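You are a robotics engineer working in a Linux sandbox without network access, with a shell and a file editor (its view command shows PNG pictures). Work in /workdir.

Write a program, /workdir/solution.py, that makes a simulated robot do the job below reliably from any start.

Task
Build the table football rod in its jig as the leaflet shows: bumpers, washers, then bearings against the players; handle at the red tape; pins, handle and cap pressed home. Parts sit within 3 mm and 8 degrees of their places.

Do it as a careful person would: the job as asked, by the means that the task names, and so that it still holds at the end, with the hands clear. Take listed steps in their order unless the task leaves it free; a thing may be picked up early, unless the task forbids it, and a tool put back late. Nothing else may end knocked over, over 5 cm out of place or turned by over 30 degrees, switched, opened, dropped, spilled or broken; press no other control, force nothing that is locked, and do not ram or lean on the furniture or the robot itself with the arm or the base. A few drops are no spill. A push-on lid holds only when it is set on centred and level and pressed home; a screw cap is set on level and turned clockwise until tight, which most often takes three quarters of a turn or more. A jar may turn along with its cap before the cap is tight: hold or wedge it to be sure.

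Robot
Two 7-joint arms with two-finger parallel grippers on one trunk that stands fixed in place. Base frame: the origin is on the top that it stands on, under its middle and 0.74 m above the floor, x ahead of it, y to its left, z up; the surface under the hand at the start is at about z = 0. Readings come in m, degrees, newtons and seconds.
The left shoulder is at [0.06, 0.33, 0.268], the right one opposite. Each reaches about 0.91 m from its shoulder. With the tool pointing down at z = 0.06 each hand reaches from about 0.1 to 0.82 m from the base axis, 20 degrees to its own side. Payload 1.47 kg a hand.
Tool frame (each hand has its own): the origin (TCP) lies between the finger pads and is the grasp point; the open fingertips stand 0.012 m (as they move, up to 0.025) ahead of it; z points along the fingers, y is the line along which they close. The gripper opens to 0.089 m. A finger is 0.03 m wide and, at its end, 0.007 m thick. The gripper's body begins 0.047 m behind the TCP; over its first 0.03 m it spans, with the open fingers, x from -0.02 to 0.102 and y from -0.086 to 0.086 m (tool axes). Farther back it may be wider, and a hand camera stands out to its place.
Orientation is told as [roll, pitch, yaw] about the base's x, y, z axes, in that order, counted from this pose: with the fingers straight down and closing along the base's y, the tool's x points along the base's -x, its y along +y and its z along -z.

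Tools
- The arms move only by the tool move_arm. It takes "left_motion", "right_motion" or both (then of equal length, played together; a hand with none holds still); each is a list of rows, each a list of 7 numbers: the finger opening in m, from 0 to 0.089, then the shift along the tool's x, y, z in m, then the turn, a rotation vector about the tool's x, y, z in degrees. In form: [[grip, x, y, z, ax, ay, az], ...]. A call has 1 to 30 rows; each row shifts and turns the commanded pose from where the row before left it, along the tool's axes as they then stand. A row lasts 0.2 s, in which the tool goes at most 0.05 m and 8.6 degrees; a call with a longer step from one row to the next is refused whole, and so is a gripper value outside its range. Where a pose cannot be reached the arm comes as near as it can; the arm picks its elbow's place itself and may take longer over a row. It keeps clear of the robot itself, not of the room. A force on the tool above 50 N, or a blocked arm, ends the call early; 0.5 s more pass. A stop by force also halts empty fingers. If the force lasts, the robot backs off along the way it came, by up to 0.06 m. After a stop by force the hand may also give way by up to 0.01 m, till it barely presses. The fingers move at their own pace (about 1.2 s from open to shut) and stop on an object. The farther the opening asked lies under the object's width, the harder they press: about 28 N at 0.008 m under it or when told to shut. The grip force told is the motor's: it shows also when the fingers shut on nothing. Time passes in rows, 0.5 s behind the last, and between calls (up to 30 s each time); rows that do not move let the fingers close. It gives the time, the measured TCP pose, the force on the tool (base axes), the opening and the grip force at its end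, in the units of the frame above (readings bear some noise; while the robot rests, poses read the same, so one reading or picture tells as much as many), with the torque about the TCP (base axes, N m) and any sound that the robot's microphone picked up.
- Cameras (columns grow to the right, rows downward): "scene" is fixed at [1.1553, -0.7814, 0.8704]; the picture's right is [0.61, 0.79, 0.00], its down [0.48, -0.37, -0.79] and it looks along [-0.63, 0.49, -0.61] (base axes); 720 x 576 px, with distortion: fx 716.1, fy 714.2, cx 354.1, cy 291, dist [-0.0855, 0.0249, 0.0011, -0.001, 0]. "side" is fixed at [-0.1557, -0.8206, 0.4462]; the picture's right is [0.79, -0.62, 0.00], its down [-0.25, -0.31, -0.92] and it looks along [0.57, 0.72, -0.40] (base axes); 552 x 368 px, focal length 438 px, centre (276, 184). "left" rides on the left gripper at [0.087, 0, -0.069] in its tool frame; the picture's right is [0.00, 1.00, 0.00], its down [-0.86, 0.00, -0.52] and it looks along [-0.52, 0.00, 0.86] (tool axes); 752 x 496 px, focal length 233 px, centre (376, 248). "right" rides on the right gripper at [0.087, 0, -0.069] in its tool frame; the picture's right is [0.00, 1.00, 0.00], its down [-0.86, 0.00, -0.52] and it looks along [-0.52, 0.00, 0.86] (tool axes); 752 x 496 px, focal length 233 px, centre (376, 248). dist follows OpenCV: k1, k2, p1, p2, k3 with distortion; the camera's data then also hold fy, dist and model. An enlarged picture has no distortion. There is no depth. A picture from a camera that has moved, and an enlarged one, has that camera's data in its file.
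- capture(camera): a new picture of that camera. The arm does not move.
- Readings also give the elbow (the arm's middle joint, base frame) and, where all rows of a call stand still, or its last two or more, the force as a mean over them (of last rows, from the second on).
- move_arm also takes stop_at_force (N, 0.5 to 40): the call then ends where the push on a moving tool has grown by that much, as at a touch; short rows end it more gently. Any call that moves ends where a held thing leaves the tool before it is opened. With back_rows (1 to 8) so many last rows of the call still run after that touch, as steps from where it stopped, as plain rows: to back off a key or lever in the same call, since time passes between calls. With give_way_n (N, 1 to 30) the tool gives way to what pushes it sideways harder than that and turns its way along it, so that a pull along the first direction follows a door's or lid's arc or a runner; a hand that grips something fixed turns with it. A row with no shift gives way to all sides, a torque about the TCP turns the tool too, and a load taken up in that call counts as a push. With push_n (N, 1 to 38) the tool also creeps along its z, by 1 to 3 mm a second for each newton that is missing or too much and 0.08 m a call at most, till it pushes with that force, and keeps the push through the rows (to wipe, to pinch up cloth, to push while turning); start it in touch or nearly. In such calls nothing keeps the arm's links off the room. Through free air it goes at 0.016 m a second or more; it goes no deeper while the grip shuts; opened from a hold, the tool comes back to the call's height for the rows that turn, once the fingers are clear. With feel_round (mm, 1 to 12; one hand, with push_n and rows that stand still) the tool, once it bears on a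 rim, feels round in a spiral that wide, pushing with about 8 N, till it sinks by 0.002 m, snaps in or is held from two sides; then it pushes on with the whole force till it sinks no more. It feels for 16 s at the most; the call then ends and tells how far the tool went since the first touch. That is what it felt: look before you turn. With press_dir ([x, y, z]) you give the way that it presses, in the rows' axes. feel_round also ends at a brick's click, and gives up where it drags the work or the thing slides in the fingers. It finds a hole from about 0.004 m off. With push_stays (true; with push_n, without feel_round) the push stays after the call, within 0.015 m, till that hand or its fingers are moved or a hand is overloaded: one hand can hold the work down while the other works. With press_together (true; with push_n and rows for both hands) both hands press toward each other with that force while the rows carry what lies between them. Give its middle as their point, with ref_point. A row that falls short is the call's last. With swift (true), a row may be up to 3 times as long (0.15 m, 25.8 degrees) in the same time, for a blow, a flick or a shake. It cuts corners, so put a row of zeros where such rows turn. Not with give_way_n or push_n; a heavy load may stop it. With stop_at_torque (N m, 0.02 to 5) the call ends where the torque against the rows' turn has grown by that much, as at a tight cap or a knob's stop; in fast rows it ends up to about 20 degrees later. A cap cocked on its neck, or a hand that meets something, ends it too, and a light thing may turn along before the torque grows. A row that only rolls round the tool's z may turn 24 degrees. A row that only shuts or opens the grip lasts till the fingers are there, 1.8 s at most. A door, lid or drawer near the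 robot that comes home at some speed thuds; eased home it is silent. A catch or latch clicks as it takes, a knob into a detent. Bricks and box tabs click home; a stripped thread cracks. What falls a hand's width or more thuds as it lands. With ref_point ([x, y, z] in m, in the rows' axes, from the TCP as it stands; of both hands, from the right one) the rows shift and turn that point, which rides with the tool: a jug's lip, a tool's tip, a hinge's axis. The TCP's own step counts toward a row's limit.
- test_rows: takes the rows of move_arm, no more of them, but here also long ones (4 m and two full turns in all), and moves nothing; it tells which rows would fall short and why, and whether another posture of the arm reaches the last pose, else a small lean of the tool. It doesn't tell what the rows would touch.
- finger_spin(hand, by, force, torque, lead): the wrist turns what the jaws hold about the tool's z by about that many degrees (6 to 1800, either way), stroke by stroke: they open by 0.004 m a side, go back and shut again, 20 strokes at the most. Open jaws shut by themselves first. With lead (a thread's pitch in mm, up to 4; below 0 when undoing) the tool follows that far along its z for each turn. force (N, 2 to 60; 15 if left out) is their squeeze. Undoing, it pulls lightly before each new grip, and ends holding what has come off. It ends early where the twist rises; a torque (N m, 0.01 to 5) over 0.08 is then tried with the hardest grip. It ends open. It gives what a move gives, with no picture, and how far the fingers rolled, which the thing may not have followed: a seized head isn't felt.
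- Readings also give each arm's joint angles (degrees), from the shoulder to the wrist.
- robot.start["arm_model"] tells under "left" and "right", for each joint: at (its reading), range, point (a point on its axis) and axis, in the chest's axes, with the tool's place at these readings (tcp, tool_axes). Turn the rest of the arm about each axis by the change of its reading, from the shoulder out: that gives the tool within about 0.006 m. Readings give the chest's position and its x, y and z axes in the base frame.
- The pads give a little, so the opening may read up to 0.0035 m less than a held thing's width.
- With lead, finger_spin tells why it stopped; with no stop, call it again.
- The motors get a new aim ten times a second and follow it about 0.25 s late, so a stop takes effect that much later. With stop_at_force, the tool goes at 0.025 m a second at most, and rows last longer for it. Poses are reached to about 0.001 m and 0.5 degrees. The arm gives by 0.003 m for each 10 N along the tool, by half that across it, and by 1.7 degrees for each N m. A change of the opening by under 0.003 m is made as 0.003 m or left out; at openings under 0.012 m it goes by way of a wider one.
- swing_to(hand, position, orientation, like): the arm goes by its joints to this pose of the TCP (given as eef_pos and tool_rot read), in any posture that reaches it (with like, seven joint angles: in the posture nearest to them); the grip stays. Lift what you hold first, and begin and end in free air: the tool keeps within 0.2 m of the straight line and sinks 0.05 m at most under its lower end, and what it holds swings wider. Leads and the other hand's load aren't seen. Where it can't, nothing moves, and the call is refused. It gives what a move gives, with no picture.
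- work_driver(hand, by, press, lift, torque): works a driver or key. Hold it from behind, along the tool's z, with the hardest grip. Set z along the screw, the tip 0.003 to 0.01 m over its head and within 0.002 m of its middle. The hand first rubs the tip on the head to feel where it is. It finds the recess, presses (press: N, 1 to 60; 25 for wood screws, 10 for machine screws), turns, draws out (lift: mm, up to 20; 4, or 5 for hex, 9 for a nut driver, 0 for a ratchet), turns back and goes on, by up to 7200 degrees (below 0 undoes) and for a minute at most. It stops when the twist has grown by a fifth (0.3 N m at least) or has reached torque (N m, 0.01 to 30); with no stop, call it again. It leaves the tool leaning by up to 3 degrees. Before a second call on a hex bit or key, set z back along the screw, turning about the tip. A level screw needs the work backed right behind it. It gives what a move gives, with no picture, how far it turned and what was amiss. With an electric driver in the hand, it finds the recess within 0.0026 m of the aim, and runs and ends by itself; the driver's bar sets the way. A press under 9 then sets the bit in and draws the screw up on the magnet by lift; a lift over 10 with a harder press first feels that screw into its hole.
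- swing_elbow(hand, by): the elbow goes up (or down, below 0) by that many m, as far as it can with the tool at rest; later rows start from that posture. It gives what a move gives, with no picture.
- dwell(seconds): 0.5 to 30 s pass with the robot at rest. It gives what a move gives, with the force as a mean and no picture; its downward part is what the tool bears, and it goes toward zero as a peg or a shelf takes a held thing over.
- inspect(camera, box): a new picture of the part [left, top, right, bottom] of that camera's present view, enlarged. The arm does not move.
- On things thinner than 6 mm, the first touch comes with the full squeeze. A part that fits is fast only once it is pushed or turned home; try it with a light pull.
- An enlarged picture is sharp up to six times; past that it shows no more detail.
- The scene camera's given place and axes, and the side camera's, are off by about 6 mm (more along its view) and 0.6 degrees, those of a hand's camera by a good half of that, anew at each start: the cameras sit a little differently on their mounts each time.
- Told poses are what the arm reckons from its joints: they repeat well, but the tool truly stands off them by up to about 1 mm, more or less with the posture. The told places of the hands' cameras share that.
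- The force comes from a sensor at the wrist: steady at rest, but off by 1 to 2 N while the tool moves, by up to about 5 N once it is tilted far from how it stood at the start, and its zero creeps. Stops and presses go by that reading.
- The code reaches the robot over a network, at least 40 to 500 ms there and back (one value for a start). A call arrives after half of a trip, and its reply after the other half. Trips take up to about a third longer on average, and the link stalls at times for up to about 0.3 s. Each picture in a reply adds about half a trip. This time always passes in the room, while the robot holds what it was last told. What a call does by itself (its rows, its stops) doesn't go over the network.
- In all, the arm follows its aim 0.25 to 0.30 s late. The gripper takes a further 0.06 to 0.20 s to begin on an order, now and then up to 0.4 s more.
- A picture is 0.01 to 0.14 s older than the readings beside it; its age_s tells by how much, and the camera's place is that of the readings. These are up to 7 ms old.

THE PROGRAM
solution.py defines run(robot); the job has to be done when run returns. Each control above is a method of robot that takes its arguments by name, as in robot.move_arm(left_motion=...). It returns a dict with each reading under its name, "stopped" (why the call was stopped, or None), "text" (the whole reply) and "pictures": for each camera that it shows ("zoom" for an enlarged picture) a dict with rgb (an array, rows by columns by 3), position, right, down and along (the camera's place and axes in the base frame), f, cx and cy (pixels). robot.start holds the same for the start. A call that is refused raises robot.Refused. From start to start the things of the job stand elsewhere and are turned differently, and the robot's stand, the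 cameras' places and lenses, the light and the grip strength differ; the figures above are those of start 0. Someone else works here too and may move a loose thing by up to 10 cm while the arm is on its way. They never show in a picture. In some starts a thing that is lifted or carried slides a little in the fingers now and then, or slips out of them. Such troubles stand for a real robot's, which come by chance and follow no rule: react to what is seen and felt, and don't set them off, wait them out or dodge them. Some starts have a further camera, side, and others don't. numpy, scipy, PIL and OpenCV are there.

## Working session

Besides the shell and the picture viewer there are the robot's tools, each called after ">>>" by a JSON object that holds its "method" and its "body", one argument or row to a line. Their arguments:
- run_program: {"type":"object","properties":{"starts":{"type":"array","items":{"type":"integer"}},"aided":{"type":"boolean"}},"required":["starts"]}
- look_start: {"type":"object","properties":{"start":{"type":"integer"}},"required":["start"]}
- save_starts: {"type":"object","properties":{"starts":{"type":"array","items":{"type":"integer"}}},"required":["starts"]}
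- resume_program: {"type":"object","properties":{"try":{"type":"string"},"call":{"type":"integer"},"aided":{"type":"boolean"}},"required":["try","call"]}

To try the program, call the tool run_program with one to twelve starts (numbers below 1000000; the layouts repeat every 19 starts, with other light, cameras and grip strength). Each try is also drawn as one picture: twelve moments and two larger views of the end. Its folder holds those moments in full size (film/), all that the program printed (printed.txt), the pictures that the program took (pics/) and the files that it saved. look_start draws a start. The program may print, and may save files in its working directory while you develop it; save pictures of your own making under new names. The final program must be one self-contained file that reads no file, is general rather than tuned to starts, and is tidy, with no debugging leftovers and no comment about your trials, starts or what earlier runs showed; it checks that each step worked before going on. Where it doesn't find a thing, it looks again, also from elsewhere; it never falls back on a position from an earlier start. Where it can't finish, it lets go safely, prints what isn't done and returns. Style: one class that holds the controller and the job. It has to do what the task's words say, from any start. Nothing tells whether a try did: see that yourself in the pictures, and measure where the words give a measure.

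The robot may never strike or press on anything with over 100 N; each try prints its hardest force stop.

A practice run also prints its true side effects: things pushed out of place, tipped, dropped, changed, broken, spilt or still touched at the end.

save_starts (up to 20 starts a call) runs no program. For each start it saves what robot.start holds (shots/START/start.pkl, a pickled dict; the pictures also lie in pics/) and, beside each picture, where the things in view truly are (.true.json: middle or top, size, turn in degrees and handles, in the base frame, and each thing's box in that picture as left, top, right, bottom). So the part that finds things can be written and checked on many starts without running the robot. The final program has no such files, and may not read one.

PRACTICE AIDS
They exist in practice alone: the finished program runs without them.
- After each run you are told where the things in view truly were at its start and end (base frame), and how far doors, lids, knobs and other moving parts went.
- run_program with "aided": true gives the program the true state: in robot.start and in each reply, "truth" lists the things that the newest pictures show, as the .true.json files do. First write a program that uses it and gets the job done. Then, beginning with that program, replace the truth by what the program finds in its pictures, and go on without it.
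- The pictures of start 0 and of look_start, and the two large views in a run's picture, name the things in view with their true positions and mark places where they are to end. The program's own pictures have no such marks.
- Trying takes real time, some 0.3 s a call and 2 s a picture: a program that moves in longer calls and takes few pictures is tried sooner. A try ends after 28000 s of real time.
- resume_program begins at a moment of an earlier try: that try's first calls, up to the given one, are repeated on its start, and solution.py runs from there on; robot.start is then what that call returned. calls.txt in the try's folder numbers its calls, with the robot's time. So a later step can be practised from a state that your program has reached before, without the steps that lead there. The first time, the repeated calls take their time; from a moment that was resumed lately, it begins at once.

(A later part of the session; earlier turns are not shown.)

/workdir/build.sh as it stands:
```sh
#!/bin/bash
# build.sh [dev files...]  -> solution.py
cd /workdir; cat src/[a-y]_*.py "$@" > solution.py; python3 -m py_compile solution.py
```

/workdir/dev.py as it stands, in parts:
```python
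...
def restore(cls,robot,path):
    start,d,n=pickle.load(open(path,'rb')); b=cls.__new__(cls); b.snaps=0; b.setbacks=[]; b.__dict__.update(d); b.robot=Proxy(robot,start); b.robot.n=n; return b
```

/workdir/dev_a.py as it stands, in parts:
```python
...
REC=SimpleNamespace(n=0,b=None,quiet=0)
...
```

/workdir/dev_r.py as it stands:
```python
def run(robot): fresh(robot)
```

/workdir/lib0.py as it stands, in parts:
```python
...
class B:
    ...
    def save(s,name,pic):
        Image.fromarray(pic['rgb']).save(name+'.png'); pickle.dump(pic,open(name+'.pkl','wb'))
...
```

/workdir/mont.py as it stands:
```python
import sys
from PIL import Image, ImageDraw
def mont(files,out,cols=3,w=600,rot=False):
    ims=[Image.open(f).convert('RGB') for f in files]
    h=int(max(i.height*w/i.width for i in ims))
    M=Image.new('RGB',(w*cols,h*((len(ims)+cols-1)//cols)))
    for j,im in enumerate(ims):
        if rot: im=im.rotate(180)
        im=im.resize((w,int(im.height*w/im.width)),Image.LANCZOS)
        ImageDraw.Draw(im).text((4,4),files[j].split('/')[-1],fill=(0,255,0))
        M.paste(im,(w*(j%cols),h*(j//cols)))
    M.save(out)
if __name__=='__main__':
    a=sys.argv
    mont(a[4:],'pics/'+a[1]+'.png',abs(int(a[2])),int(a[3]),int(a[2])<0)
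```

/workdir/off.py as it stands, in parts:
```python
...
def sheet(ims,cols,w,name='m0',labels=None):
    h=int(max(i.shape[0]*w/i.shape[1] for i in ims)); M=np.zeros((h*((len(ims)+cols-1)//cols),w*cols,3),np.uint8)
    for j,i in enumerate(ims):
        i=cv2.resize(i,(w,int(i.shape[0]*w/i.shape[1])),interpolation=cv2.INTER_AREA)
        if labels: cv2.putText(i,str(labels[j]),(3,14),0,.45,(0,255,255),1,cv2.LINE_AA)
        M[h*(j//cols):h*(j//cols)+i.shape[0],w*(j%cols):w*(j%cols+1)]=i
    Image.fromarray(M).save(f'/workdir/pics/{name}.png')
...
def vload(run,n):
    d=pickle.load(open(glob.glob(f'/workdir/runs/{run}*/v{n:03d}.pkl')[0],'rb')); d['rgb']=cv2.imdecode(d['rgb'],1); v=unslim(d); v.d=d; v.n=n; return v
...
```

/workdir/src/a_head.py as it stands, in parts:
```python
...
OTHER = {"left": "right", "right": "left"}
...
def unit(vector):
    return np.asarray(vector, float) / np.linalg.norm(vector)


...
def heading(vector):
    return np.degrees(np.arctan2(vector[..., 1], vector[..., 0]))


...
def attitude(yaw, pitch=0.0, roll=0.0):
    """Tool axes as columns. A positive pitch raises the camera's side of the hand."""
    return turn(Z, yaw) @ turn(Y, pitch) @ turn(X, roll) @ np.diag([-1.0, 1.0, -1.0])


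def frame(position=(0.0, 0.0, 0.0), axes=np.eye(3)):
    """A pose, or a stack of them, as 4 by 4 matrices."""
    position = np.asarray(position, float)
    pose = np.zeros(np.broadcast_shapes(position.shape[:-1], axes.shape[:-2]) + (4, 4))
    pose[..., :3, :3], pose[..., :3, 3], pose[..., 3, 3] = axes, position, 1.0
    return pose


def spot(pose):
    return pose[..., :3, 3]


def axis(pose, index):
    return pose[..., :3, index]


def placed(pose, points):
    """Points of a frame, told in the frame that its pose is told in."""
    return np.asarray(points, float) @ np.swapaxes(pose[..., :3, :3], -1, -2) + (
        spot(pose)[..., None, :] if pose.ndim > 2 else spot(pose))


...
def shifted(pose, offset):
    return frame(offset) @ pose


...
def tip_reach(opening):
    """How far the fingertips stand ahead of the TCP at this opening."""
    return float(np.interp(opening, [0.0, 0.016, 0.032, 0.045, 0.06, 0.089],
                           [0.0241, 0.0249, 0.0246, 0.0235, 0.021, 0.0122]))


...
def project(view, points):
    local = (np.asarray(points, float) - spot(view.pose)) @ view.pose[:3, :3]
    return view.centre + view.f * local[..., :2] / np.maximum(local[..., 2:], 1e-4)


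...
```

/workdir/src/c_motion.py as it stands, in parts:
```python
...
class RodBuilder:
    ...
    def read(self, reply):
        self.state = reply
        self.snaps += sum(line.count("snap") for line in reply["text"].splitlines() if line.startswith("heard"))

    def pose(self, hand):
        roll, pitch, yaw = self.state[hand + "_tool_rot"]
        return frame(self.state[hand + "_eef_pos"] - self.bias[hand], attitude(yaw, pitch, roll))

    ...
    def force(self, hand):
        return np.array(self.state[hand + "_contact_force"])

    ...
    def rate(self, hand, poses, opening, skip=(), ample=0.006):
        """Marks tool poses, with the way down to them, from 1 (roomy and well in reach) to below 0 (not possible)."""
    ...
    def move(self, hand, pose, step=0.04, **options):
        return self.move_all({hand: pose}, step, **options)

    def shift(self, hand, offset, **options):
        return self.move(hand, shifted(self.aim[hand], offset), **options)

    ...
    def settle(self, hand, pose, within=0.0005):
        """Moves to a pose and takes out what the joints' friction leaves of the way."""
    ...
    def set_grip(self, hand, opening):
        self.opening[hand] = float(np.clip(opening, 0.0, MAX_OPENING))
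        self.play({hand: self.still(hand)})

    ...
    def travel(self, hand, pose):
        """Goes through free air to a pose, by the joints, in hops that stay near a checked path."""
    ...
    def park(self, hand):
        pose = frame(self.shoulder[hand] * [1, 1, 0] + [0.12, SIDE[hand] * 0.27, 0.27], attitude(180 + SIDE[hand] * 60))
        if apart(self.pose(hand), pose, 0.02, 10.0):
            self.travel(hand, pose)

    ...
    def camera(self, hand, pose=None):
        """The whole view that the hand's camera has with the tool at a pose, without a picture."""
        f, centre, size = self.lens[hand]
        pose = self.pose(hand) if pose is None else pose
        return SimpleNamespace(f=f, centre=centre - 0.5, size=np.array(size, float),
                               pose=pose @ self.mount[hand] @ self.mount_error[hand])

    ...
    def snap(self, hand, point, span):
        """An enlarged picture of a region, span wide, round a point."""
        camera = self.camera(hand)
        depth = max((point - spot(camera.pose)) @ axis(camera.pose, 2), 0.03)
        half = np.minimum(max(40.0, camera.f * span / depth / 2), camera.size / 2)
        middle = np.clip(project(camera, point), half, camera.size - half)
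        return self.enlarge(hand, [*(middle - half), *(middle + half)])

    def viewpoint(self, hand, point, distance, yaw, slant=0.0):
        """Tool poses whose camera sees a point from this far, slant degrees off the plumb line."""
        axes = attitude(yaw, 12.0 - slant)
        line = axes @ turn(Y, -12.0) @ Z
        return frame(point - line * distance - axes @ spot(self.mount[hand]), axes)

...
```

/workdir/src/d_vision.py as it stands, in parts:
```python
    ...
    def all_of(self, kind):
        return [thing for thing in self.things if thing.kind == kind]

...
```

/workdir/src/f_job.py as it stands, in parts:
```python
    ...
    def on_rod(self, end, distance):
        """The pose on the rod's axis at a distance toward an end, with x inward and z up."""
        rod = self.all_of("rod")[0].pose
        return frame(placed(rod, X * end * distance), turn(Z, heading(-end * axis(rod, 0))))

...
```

```bash
cd /workdir && python3 mont.py m1 4 400 runs/003_start0/pics/*zoom.png runs/004_start0/pics/*zoom.png; ls runs/004_start0/pics/*zoom.png | wc -l
```

```text
12
```

View /workdir/pics/m1.png

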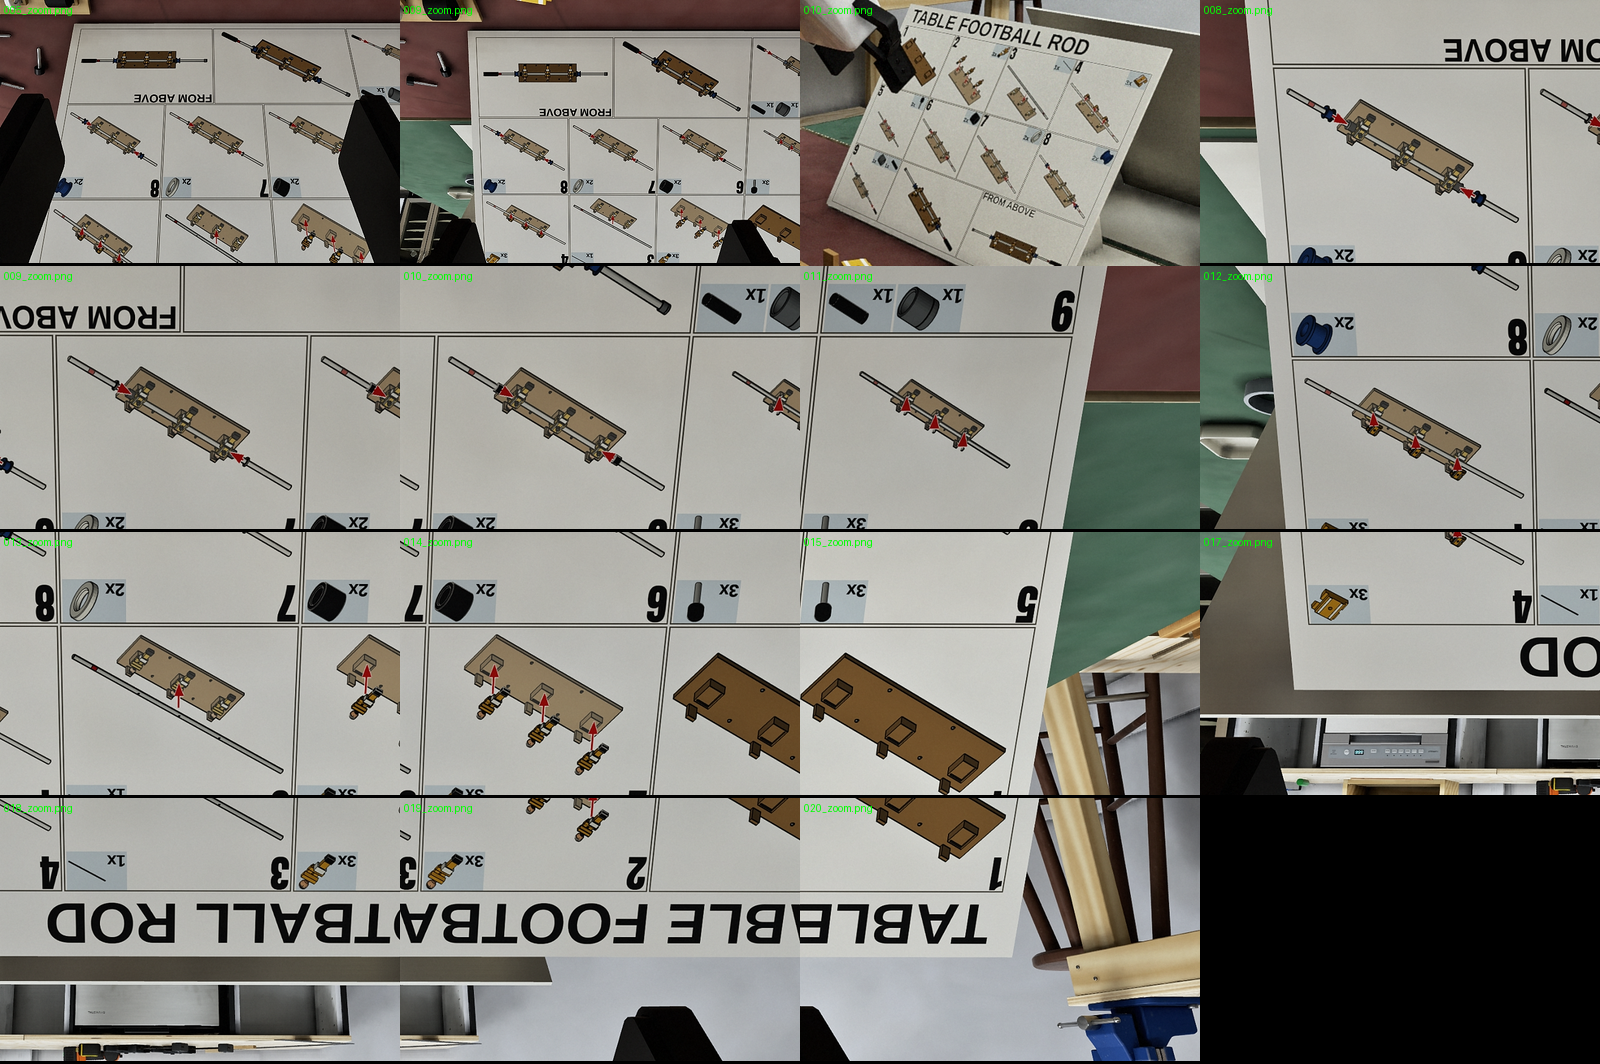

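```bash
cd /workdir && cat > dev_t.py <<'EOF'
def run(robot):
    b=restore(Dev,robot,glob.glob('/workdir/runs/057_start282/ck_player_1.pkl')[0]); REC.b=b; L=b.robot.log
    lf=b.all_of('leaflet')[0].pose; n=0
    for y,z,span in ((.150,.058,.11),(.03,.058,.14),(-.12,.058,.15),(-.055,.05,.05),(-.18,.05,.05)):
        p=placed(lf,[z*148/264,y,z]); hand='left' if p[1]>-.1 else 'right'; b.park(OTHER[hand])
        best=None
        for slant in (55,45,35,25):
          for yaw in (0,180):
            for sl in (slant,-slant):
              v=b.viewpoint(hand,p,0.17,yaw,sl); cam=spot(b.camera(hand,v).pose)
              if cam[0]<p[0]-0.05 and b.rate(hand,v[None],b.opening[hand])[0]>0 and best is None: best=v
        if best is None: print('no',y); continue
        b.travel(hand,best); cv2.imwrite('L%d.png'%n,b.snap(hand,p,span).rgb[...,::-1]); n+=1
EOF
./build.sh dev.py dev_a.py dev_t.py
```

```text
(no output)
```

>>> {"method": "resume_program", "body": {
  "try": "057_start282",
  "call": 86
}}

```text
start 282: the program ran to its end; ended at 198 s after 34 calls; force stops 0; side effects: none; picture: runs/064_start282/film.png
truly, at the start (base frame, m): football player middle [0.412, 0.203, 0.013], turned 90.0 degrees; player chest middle [0.295, 0.187, 0.007], turned -29.0 degrees; football player middle [0.401, 0.28, 0.013], turned -97.0 degrees; player chest middle [0.414, -0.025, 0.007], turned 17.0 degrees; football player middle [0.406, 0.356, 0.013], turned -94.0 degrees; player chest middle [0.528, 0.197, 0.007], turned -154.0 degrees; player rod middle [0.188, -0.07, 0.022], turned 90.0 degrees; rod bumper middle [0.405, -0.27, 0.019], turned 90.0 degrees; rod bumper middle [0.473, -0.27, 0.019], turned 90.0 degrees; rod washer middle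 [0.405, -0.318, 0.021], turned 90.0 degrees; rod washer middle [0.473, -0.318, 0.021], turned 90.0 degrees; rod bearing middle [0.405, -0.366, 0.025], turned -126.0 degrees; rod bearing middle [0.473, -0.366, 0.025], turned -126.0 degrees; end cap middle [0.473, -0.439, 0.017], turned -90.0 degrees; push pin middle [0.383, -0.109, 0.004], turned 88.0 degrees; push pin middle [0.418, 0.039, 0.004], turned 138.0 degrees
truly, at the end (base frame, m): football player middle [0.412, 0.203, 0.013], turned 90.0 degrees; player chest middle [0.44, 0.12, 0.007], turned -90.0 degrees; football player middle [0.401, 0.28, 0.013], turned -97.0 degrees; player chest middle [0.414, -0.025, 0.007], turned 17.0 degrees; football player middle [0.406, 0.356, 0.013], turned -94.0 degrees; player chest middle [0.528, 0.197, 0.007], turned -154.0 degrees; player rod middle [0.188, -0.07, 0.022], turned 90.0 degrees; rod bumper middle [0.405, -0.27, 0.019], turned 90.0 degrees; rod bumper middle [0.473, -0.27, 0.019], turned 90.0 degrees; rod washer middle [0.405, -0.318, 0.021], turned 90.0 degrees; rod washer middle [0.473, -0.318, 0.021], turned 90.0 degrees; rod bearing middle [0.405, -0.366, 0.025], turned -126.0 degrees; rod bearing middle [0.473, -0.366, 0.025], turned -126.0 degrees; end cap middle [0.473, -0.439, 0.017], turned -90.0 degrees; push pin middle [0.383, -0.109, 0.004], turned 88.0 degrees; push pin middle [0.418, 0.039, 0.004], turned 138.0 degrees
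```

```bash
cd /workdir && ls runs/064_start282/L*.png; python3 mont.py m1 2 760 runs/064_start282/L*.png
```

```text
runs/064_start282/L0.png
runs/064_start282/L1.png
runs/064_start282/L2.png
runs/064_start282/L3.png
runs/064_start282/L4.png
```

View /workdir/pics/m1.png

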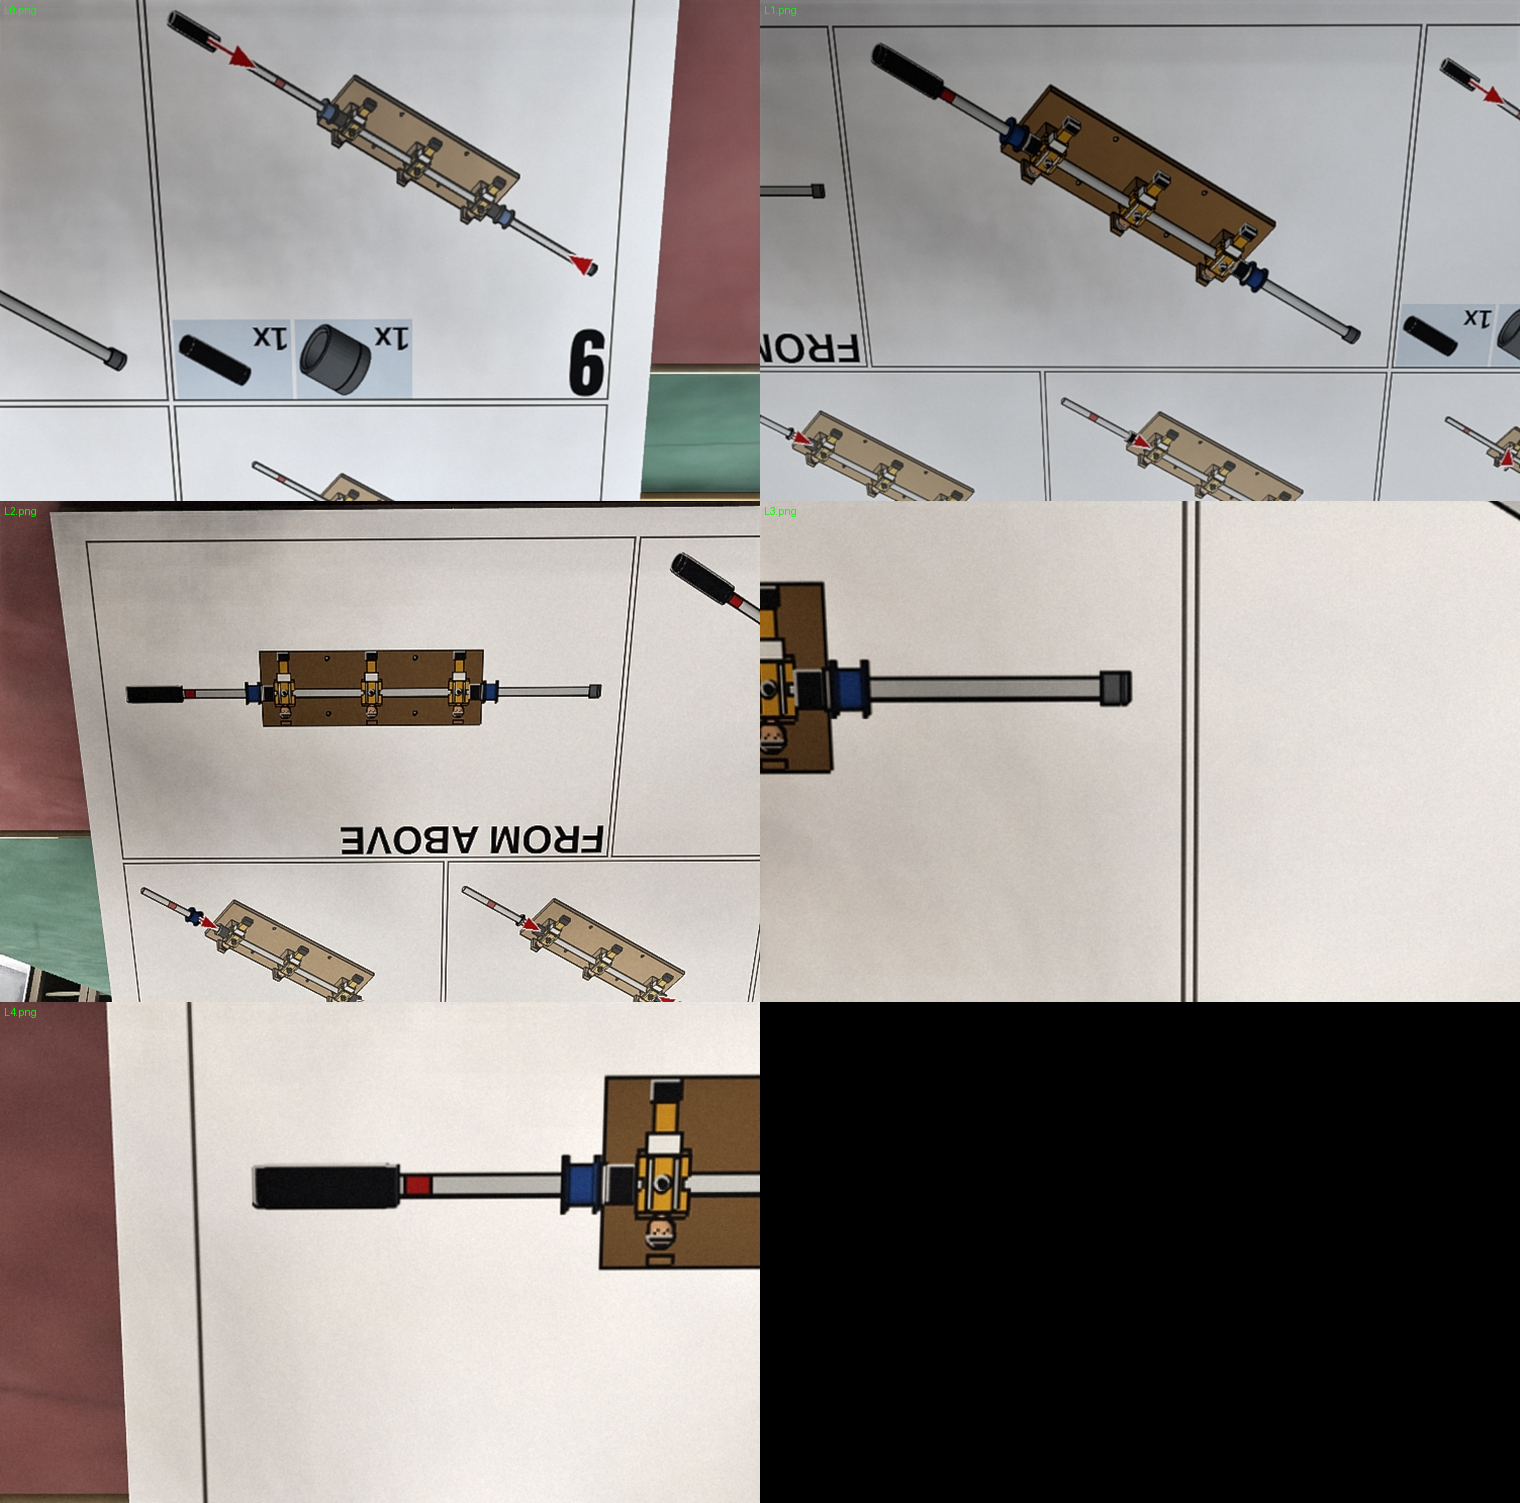

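```bash
cd /workdir && cat off.py | head -40; ls runs/064_start282/*.pkl
```

```text
# offline: a builder on a saved start
import glob,pickle,time,sys
for _f in sorted(glob.glob('/workdir/src/[a-y]_*.py')): _src=globals().get('_src','')+open(_f).read()
exec(compile(_src,'/workdir/solution.py','exec'))
np.set_printoptions(precision=4,suppress=True,linewidth=160)
def builder(s=0): return RodBuilder(SimpleNamespace(start=pickle.load(open(f'/workdir/shots/{s}/start.pkl','rb'))))
def ckpt(path,cls=None):
    start,d,n=pickle.load(open(path,'rb')); cls=cls or RodBuilder; b=cls.__new__(cls); b.setbacks=[]; b.__dict__.update(d); b.robot=SimpleNamespace(start=start); return b
from PIL import Image
def overlay(view,items,size=None,crop=None):
    im=np.clip(view.smooth,0,255).astype(np.uint8).copy(); k=2; im=cv2.resize(im,None,fx=k,fy=k,interpolation=cv2.INTER_CUBIC); allp=[]
    for it in items:
        kind,pose=it[:2]; e=outline(view,kind,pose,it[2] if len(it)>2 else ())
        if not len(e.points): continue
        p=(project(view,placed(pose,e.points))+.5)*k-.5; allp.append(p)
        for q in p: cv2.circle(im,tuple(np.round(q*8).astype(int)),12,(0,255,0),-1,cv2.LINE_AA,3)
    if crop and allp:
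        p=np.concatenate(allp); c=(p.min(0)+p.max(0))/2; r=(p.max(0)-p.min(0)).max()*crop/2+10
        im=cv2.warpAffine(im,np.array([[200/r,0,200-c[0]*200/r],[0,200/r,200-c[1]*200/r]]),(400,400),flags=cv2.INTER_AREA)
    return im
def sheet(ims,cols,w,name='m0',labels=None):
    h=int(max(i.shape[0]*w/i.shape[1] for i in ims)); M=np.zeros((h*((len(ims)+cols-1)//cols),w*cols,3),np.uint8)
    for j,i in enumerate(ims):
        i=cv2.resize(i,(w,int(i.shape[0]*w/i.shape[1])),interpolation=cv2.INTER_AREA)
        if labels: cv2.putText(i,str(labels[j]),(3,14),0,.45,(0,255,255),1,cv2.LINE_AA)
        M[h*(j//cols):h*(j//cols)+i.shape[0],w*(j%cols):w*(j%cols+1)]=i
    Image.fromarray(M).save(f'/workdir/pics/{name}.png')
def unslim(d):
    v=make_view(dict(rgb=d['rgb'],f=d['f'],cx=d['centre'][0]+.5,cy=d['centre'][1]+.5),d['pose'],[(d['tool'],p) for p in finger_pieces(d['width'])],d['hand']); return v
def data(s):
    D=pickle.load(open(glob.glob(f'/workdir/runs/01[09]_start{s}/data.pkl')[0],'rb'))
    if 'tiles' in D:
        c=[t for t in D['truth'] if t['name']=='player rod'][0]['centre'][1]
        return [make_view(p,told_pose(p),[],h) for i,(h,p) in enumerate(D['tiles']) if i%3!=1],[make_view(p,told_pose(p),[],h) for h,p in D['cal']],c
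    return [unslim(d) for d in D['survey']],[unslim(d) for d in D['cal']],D['c']
SETS=(1,6,16,105,106,111,20,14,4,37)
def vload(run,n):
    d=pickle.load(open(glob.glob(f'/workdir/runs/{run}*/v{n:03d}.pkl')[0],'rb')); d['rgb']=cv2.imdecode(d['rgb'],1); v=unslim(d); v.d=d; v.n=n; return v
def fits_of(run):
    out=[]; f=open(glob.glob(f'/workdir/runs/{run}*/fits.pkl')[0],'rb')
runs/064_start282/v023.pkl
runs/064_start282/v024.pkl
runs/064_start282/v025.pkl
runs/064_start282/v026.pkl
runs/064_start282/v027.pkl
```

```bash
cd /workdir && cat > t29.py <<'EOF'
from off import *
from scipy.ndimage import map_coordinates
rows=[]
for n in (25,26,27):
    v=vload('064',n); lf=[t for t in v.d['things'] if t[1]=='leaflet'][0][2]
    up=unit([148,0,264]); ys=np.arange(-.21,-.02,.00004); ss=np.arange(.03,.085,.00004)
    P=placed(lf,(ss[:,None,None]*up+ys[None,:,None]*Y).reshape(-1,3)); px=project(v,P).reshape(len(ss),len(ys),2).astype(np.float32)
    im=cv2.remap(v.d['rgb'],px[...,0],px[...,1],cv2.INTER_CUBIC); rows.append(im)
    np.save('/tmp/r%d.npy'%n,im)
sheet(rows,1,1600,'m0')
EOF
python3 t29.py
```

```text
(no output)
```

View /workdir/pics/m0.png

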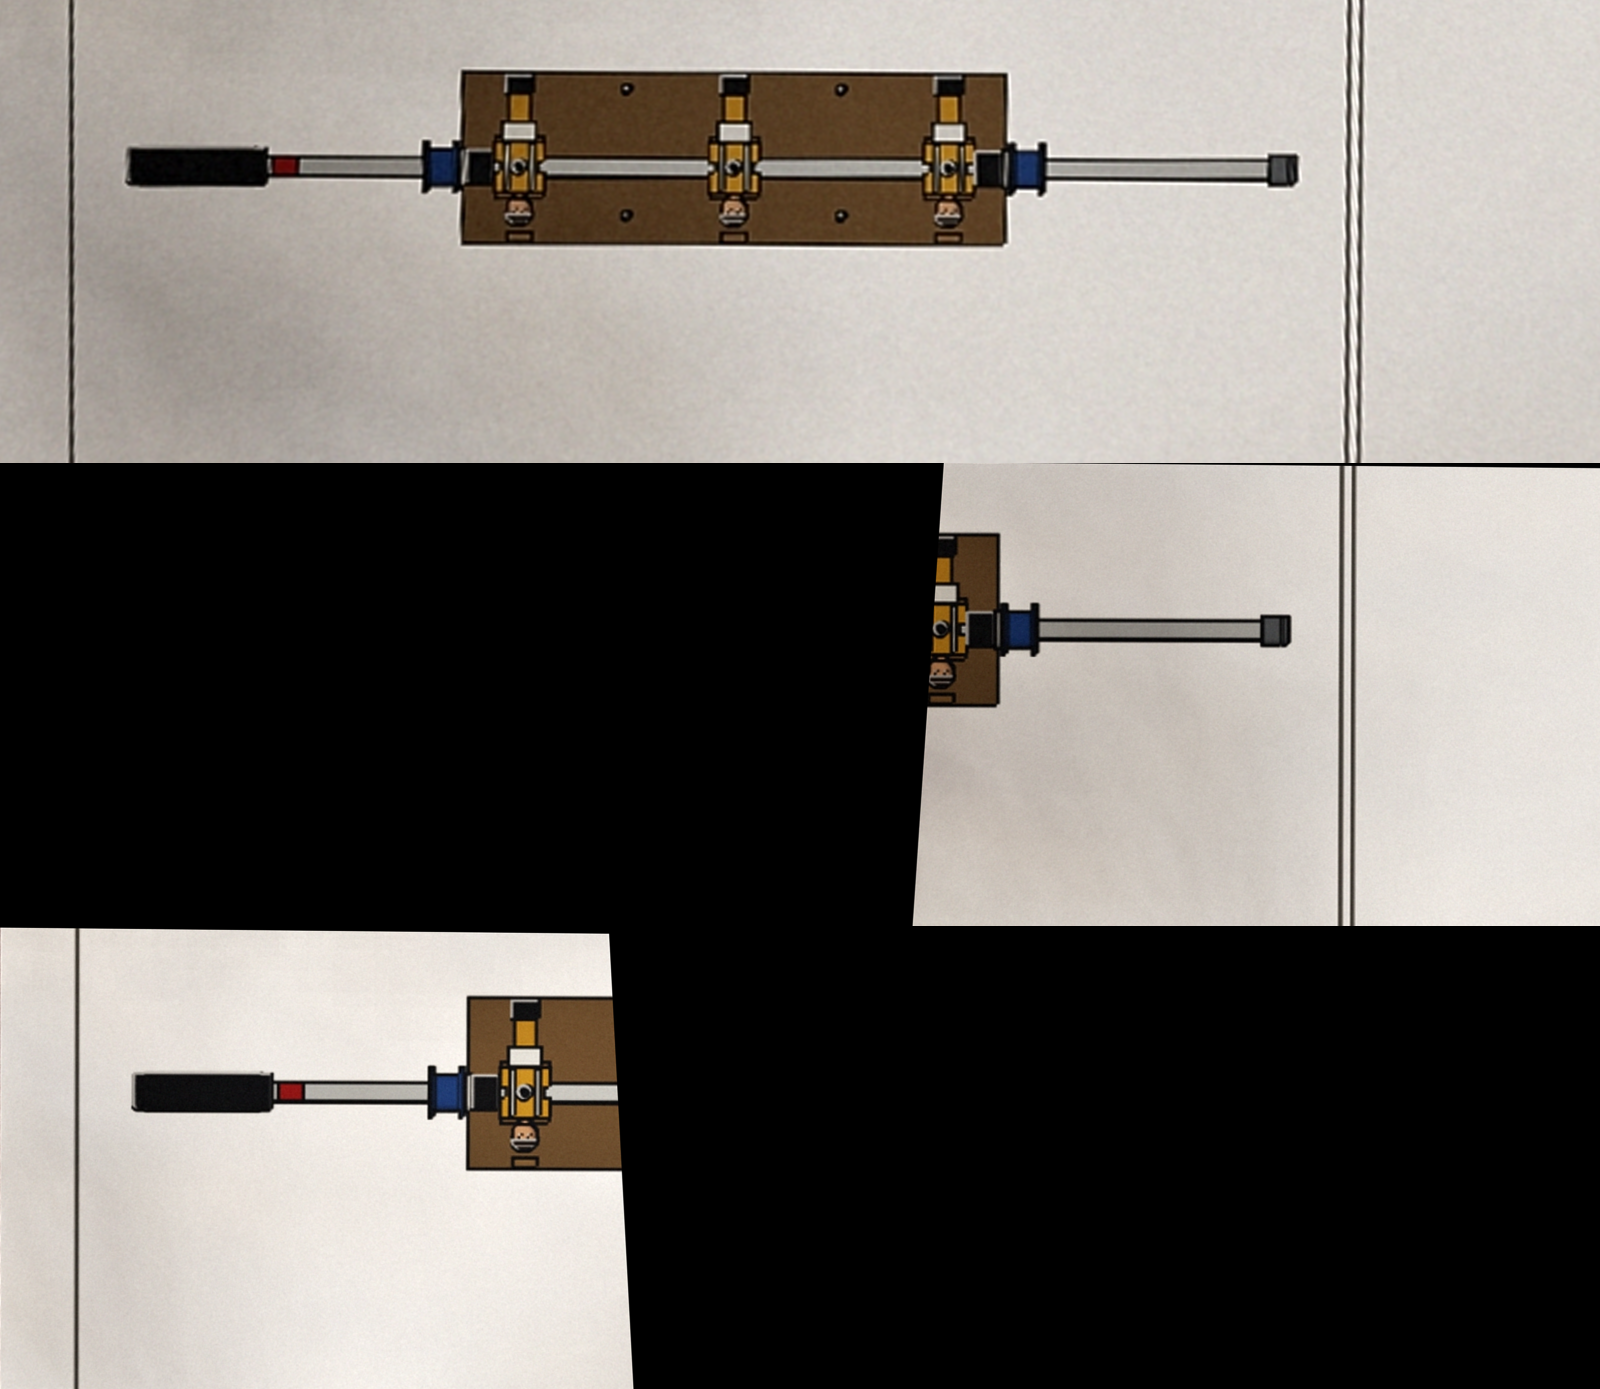

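```bash
cd /workdir && cat > dev_t.py <<'EOF'
def run(robot):
    b=restore(Dev,robot,glob.glob('/workdir/runs/057_start282/ck_last_look.pkl')[0]); REC.b=b; L=b.robot.log; h='left'
    cap=b.all_of('cap')[0]; b.park('right'); c=spot(b.on_rod(1,.435)); inward=axis(b.on_rod(1,0),0); side=np.cross(Z,inward)
    up=frame(c+Z*(tip_reach(.022)-.009),attitude(heading(inward)+180))
    b.set_grip(h,0.04); b.travel(h,shifted(up,Z*.05)); b.settle(h,up); b.set_grip(h,0.0); n=b.snaps
    b.shift(h,-inward*.006,step=.0005,rest=1); L('PULL',b.force(h))
    for out,step in ((.05,.002),(.03,.0005)):
        b.shift(h,-inward*out,step=.003); t=shifted(up,Z*.0005); b.settle(h,shifted(t,-inward*out))
        b.move(h,shifted(t,-inward*.003),step=step,stop_at_force=6.0); b.settle(h,shifted(t,-inward*.003))
        for k in range(12):
            b.shift(h,inward*.0007,rest=1); p=spot(b.pose(h))-spot(up); L('IN',np.round([p@inward*1e3,p@side*1e3,p[2]*1e3],1),b.force(h),b.snaps-n)
        b.dwell=None; b.read(b.robot.dwell(seconds=10.0)); L('WAIT',b.snaps-n)
        b.move(h,b.pose(h))
    b.set_grip(h,0.04); b.shift(h,Z*.05); print('snaps',b.snaps-n)
EOF
./build.sh dev.py dev_a.py dev_t.py
```

```text
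(no output)
```

>>> {"method": "resume_program", "body": {
  "try": "057_start282",
  "call": 1212
}}

```text
start 282: the program ran to its end; ended at 2072 s after 66 calls; force stops 0; side effects: none; picture: runs/065_start282/film.png
truly, at the start (base frame, m): football player middle [0.412, 0.203, 0.013], turned 90.0 degrees; player chest middle [0.295, 0.187, 0.007], turned -29.0 degrees; football player middle [0.401, 0.28, 0.013], turned -97.0 degrees; player chest middle [0.414, -0.025, 0.007], turned 17.0 degrees; football player middle [0.406, 0.356, 0.013], turned -94.0 degrees; player chest middle [0.528, 0.197, 0.007], turned -154.0 degrees; player rod middle [0.188, -0.07, 0.022], turned 90.0 degrees; rod bumper middle [0.405, -0.27, 0.019], turned 90.0 degrees; rod bumper middle [0.473, -0.27, 0.019], turned 90.0 degrees; rod washer middle [0.405, -0.318, 0.021], turned 90.0 degrees; rod washer middle [0.473, -0.318, 0.021], turned 90.0 degrees; rod bearing middle [0.405, -0.366, 0.025], turned -126.0 degrees; rod bearing middle [0.473, -0.366, 0.025], turned -126.0 degrees; end cap middle [0.473, -0.439, 0.017], turned -90.0 degrees; push pin middle [0.383, -0.109, 0.004], turned 88.0 degrees; push pin middle [0.418, 0.039, 0.004], turned 138.0 degrees
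truly, at the end (base frame, m): football player middle [0.295, -0.071, 0.043], turned -90.0 degrees; player chest middle [0.309, 0.099, 0.053], turned -90.0 degrees; football player middle [0.295, -0.241, 0.043], turned -90.0 degrees; player chest middle [0.309, -0.071, 0.053], turned 90.0 degrees; football player middle [0.296, 0.099, 0.043], turned -90.0 degrees; player chest middle [0.309, -0.241, 0.053], turned -90.0 degrees; player rod middle [0.309, -0.071, 0.045], turned 0.0 degrees; rod bumper middle [0.309, -0.272, 0.045], turned 0.0 degrees; rod bumper middle [0.309, 0.13, 0.045], turned 0.0 degrees; rod washer middle [0.309, -0.286, 0.045], turned 0.0 degrees; rod washer middle [0.309, 0.144, 0.045], turned 0.0 degrees; rod bearing middle [0.309, 0.16, 0.045], turned 0.0 degrees; rod bearing middle [0.309, -0.302, 0.045], turned 0.0 degrees; end cap middle [0.31, 0.363, 0.045], turned -179.0 degrees; push pin middle [0.309, 0.099, 0.052], turned 44.0 degrees; push pin middle [0.309, -0.071, 0.052], turned 44.0 degrees
snaps 0
```

```bash
cd /workdir && grep -h '^PULL\|^IN \|^WAIT' runs/065*/log.txt
```

```text
PULL [-0.6  0.2  0.1]
IN [-3.   0.3  0.8] [-0.5  0.   0.2] 0
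IN [-2.3  0.1  0.5] [0.2 0.9 2. ] 0
IN [-0.9 -0.1  0.6] [-0.3  0.1  0.7] 0
IN [-0.9 -0.   0.6] [-0.7  0.   0.6] 0
IN [0.3 0.4 0.5] [-0.6  1.4  2.5] 0
IN [ 0.8 -0.1  0.6] [0.2 2.4 0.6] 0
IN [ 1.  -0.2  0.7] [0.1 2.2 0.4] 0
IN [1.3 0.1 0.6] [-1.   4.9  2.2] 0
IN [ 1.4 -0.   0.8] [-0.1  9.1  0. ] 0
IN [1.5 0.3 0.6] [-1.2 11.7  2. ] 0
IN [1.4 0.8 0.5] [-1.2 11.9  1.7] 0
IN [1.5 0.9 0.7] [-1.  15.   1.2] 0
WAIT 0
IN [-2.9 -0.1  0.4] [-0.6  0.1  2.4] 0
IN [-1.9  0.2  0.4] [-0.9  1.4  2.9] 0
IN [-1.7  0.2  0.4] [-0.6  1.   3. ] 0
IN [-1.2  0.1  0.5] [-0.1  1.   2.6] 0
IN [-0.2  0.1  0.3] [-1.1  1.4  2.9] 0
IN [ 0.7 -0.2  0.6] [0.4 0.5 0.9] 0
IN [1.3 0.1 0.3] [-0.7  3.9  2.2] 0
IN [1.3 0.1 0.3] [-0.5  3.8  2.2] 0
IN [1.4 0.1 0.3] [-0.5  8.7  2.2] 0
IN [1.4 0.2 0.3] [-0.4  8.6  2.1] 0
IN [1.6 0.3 0.4] [-0.9 14.   1.8] 0
IN [1.6 0.3 0.4] [-1.  14.3  1.9] 0
WAIT 0
```

```bash
cd /workdir; ./build.sh dev.py dev_a.py dev_r.py
```

```text
(no output)
```

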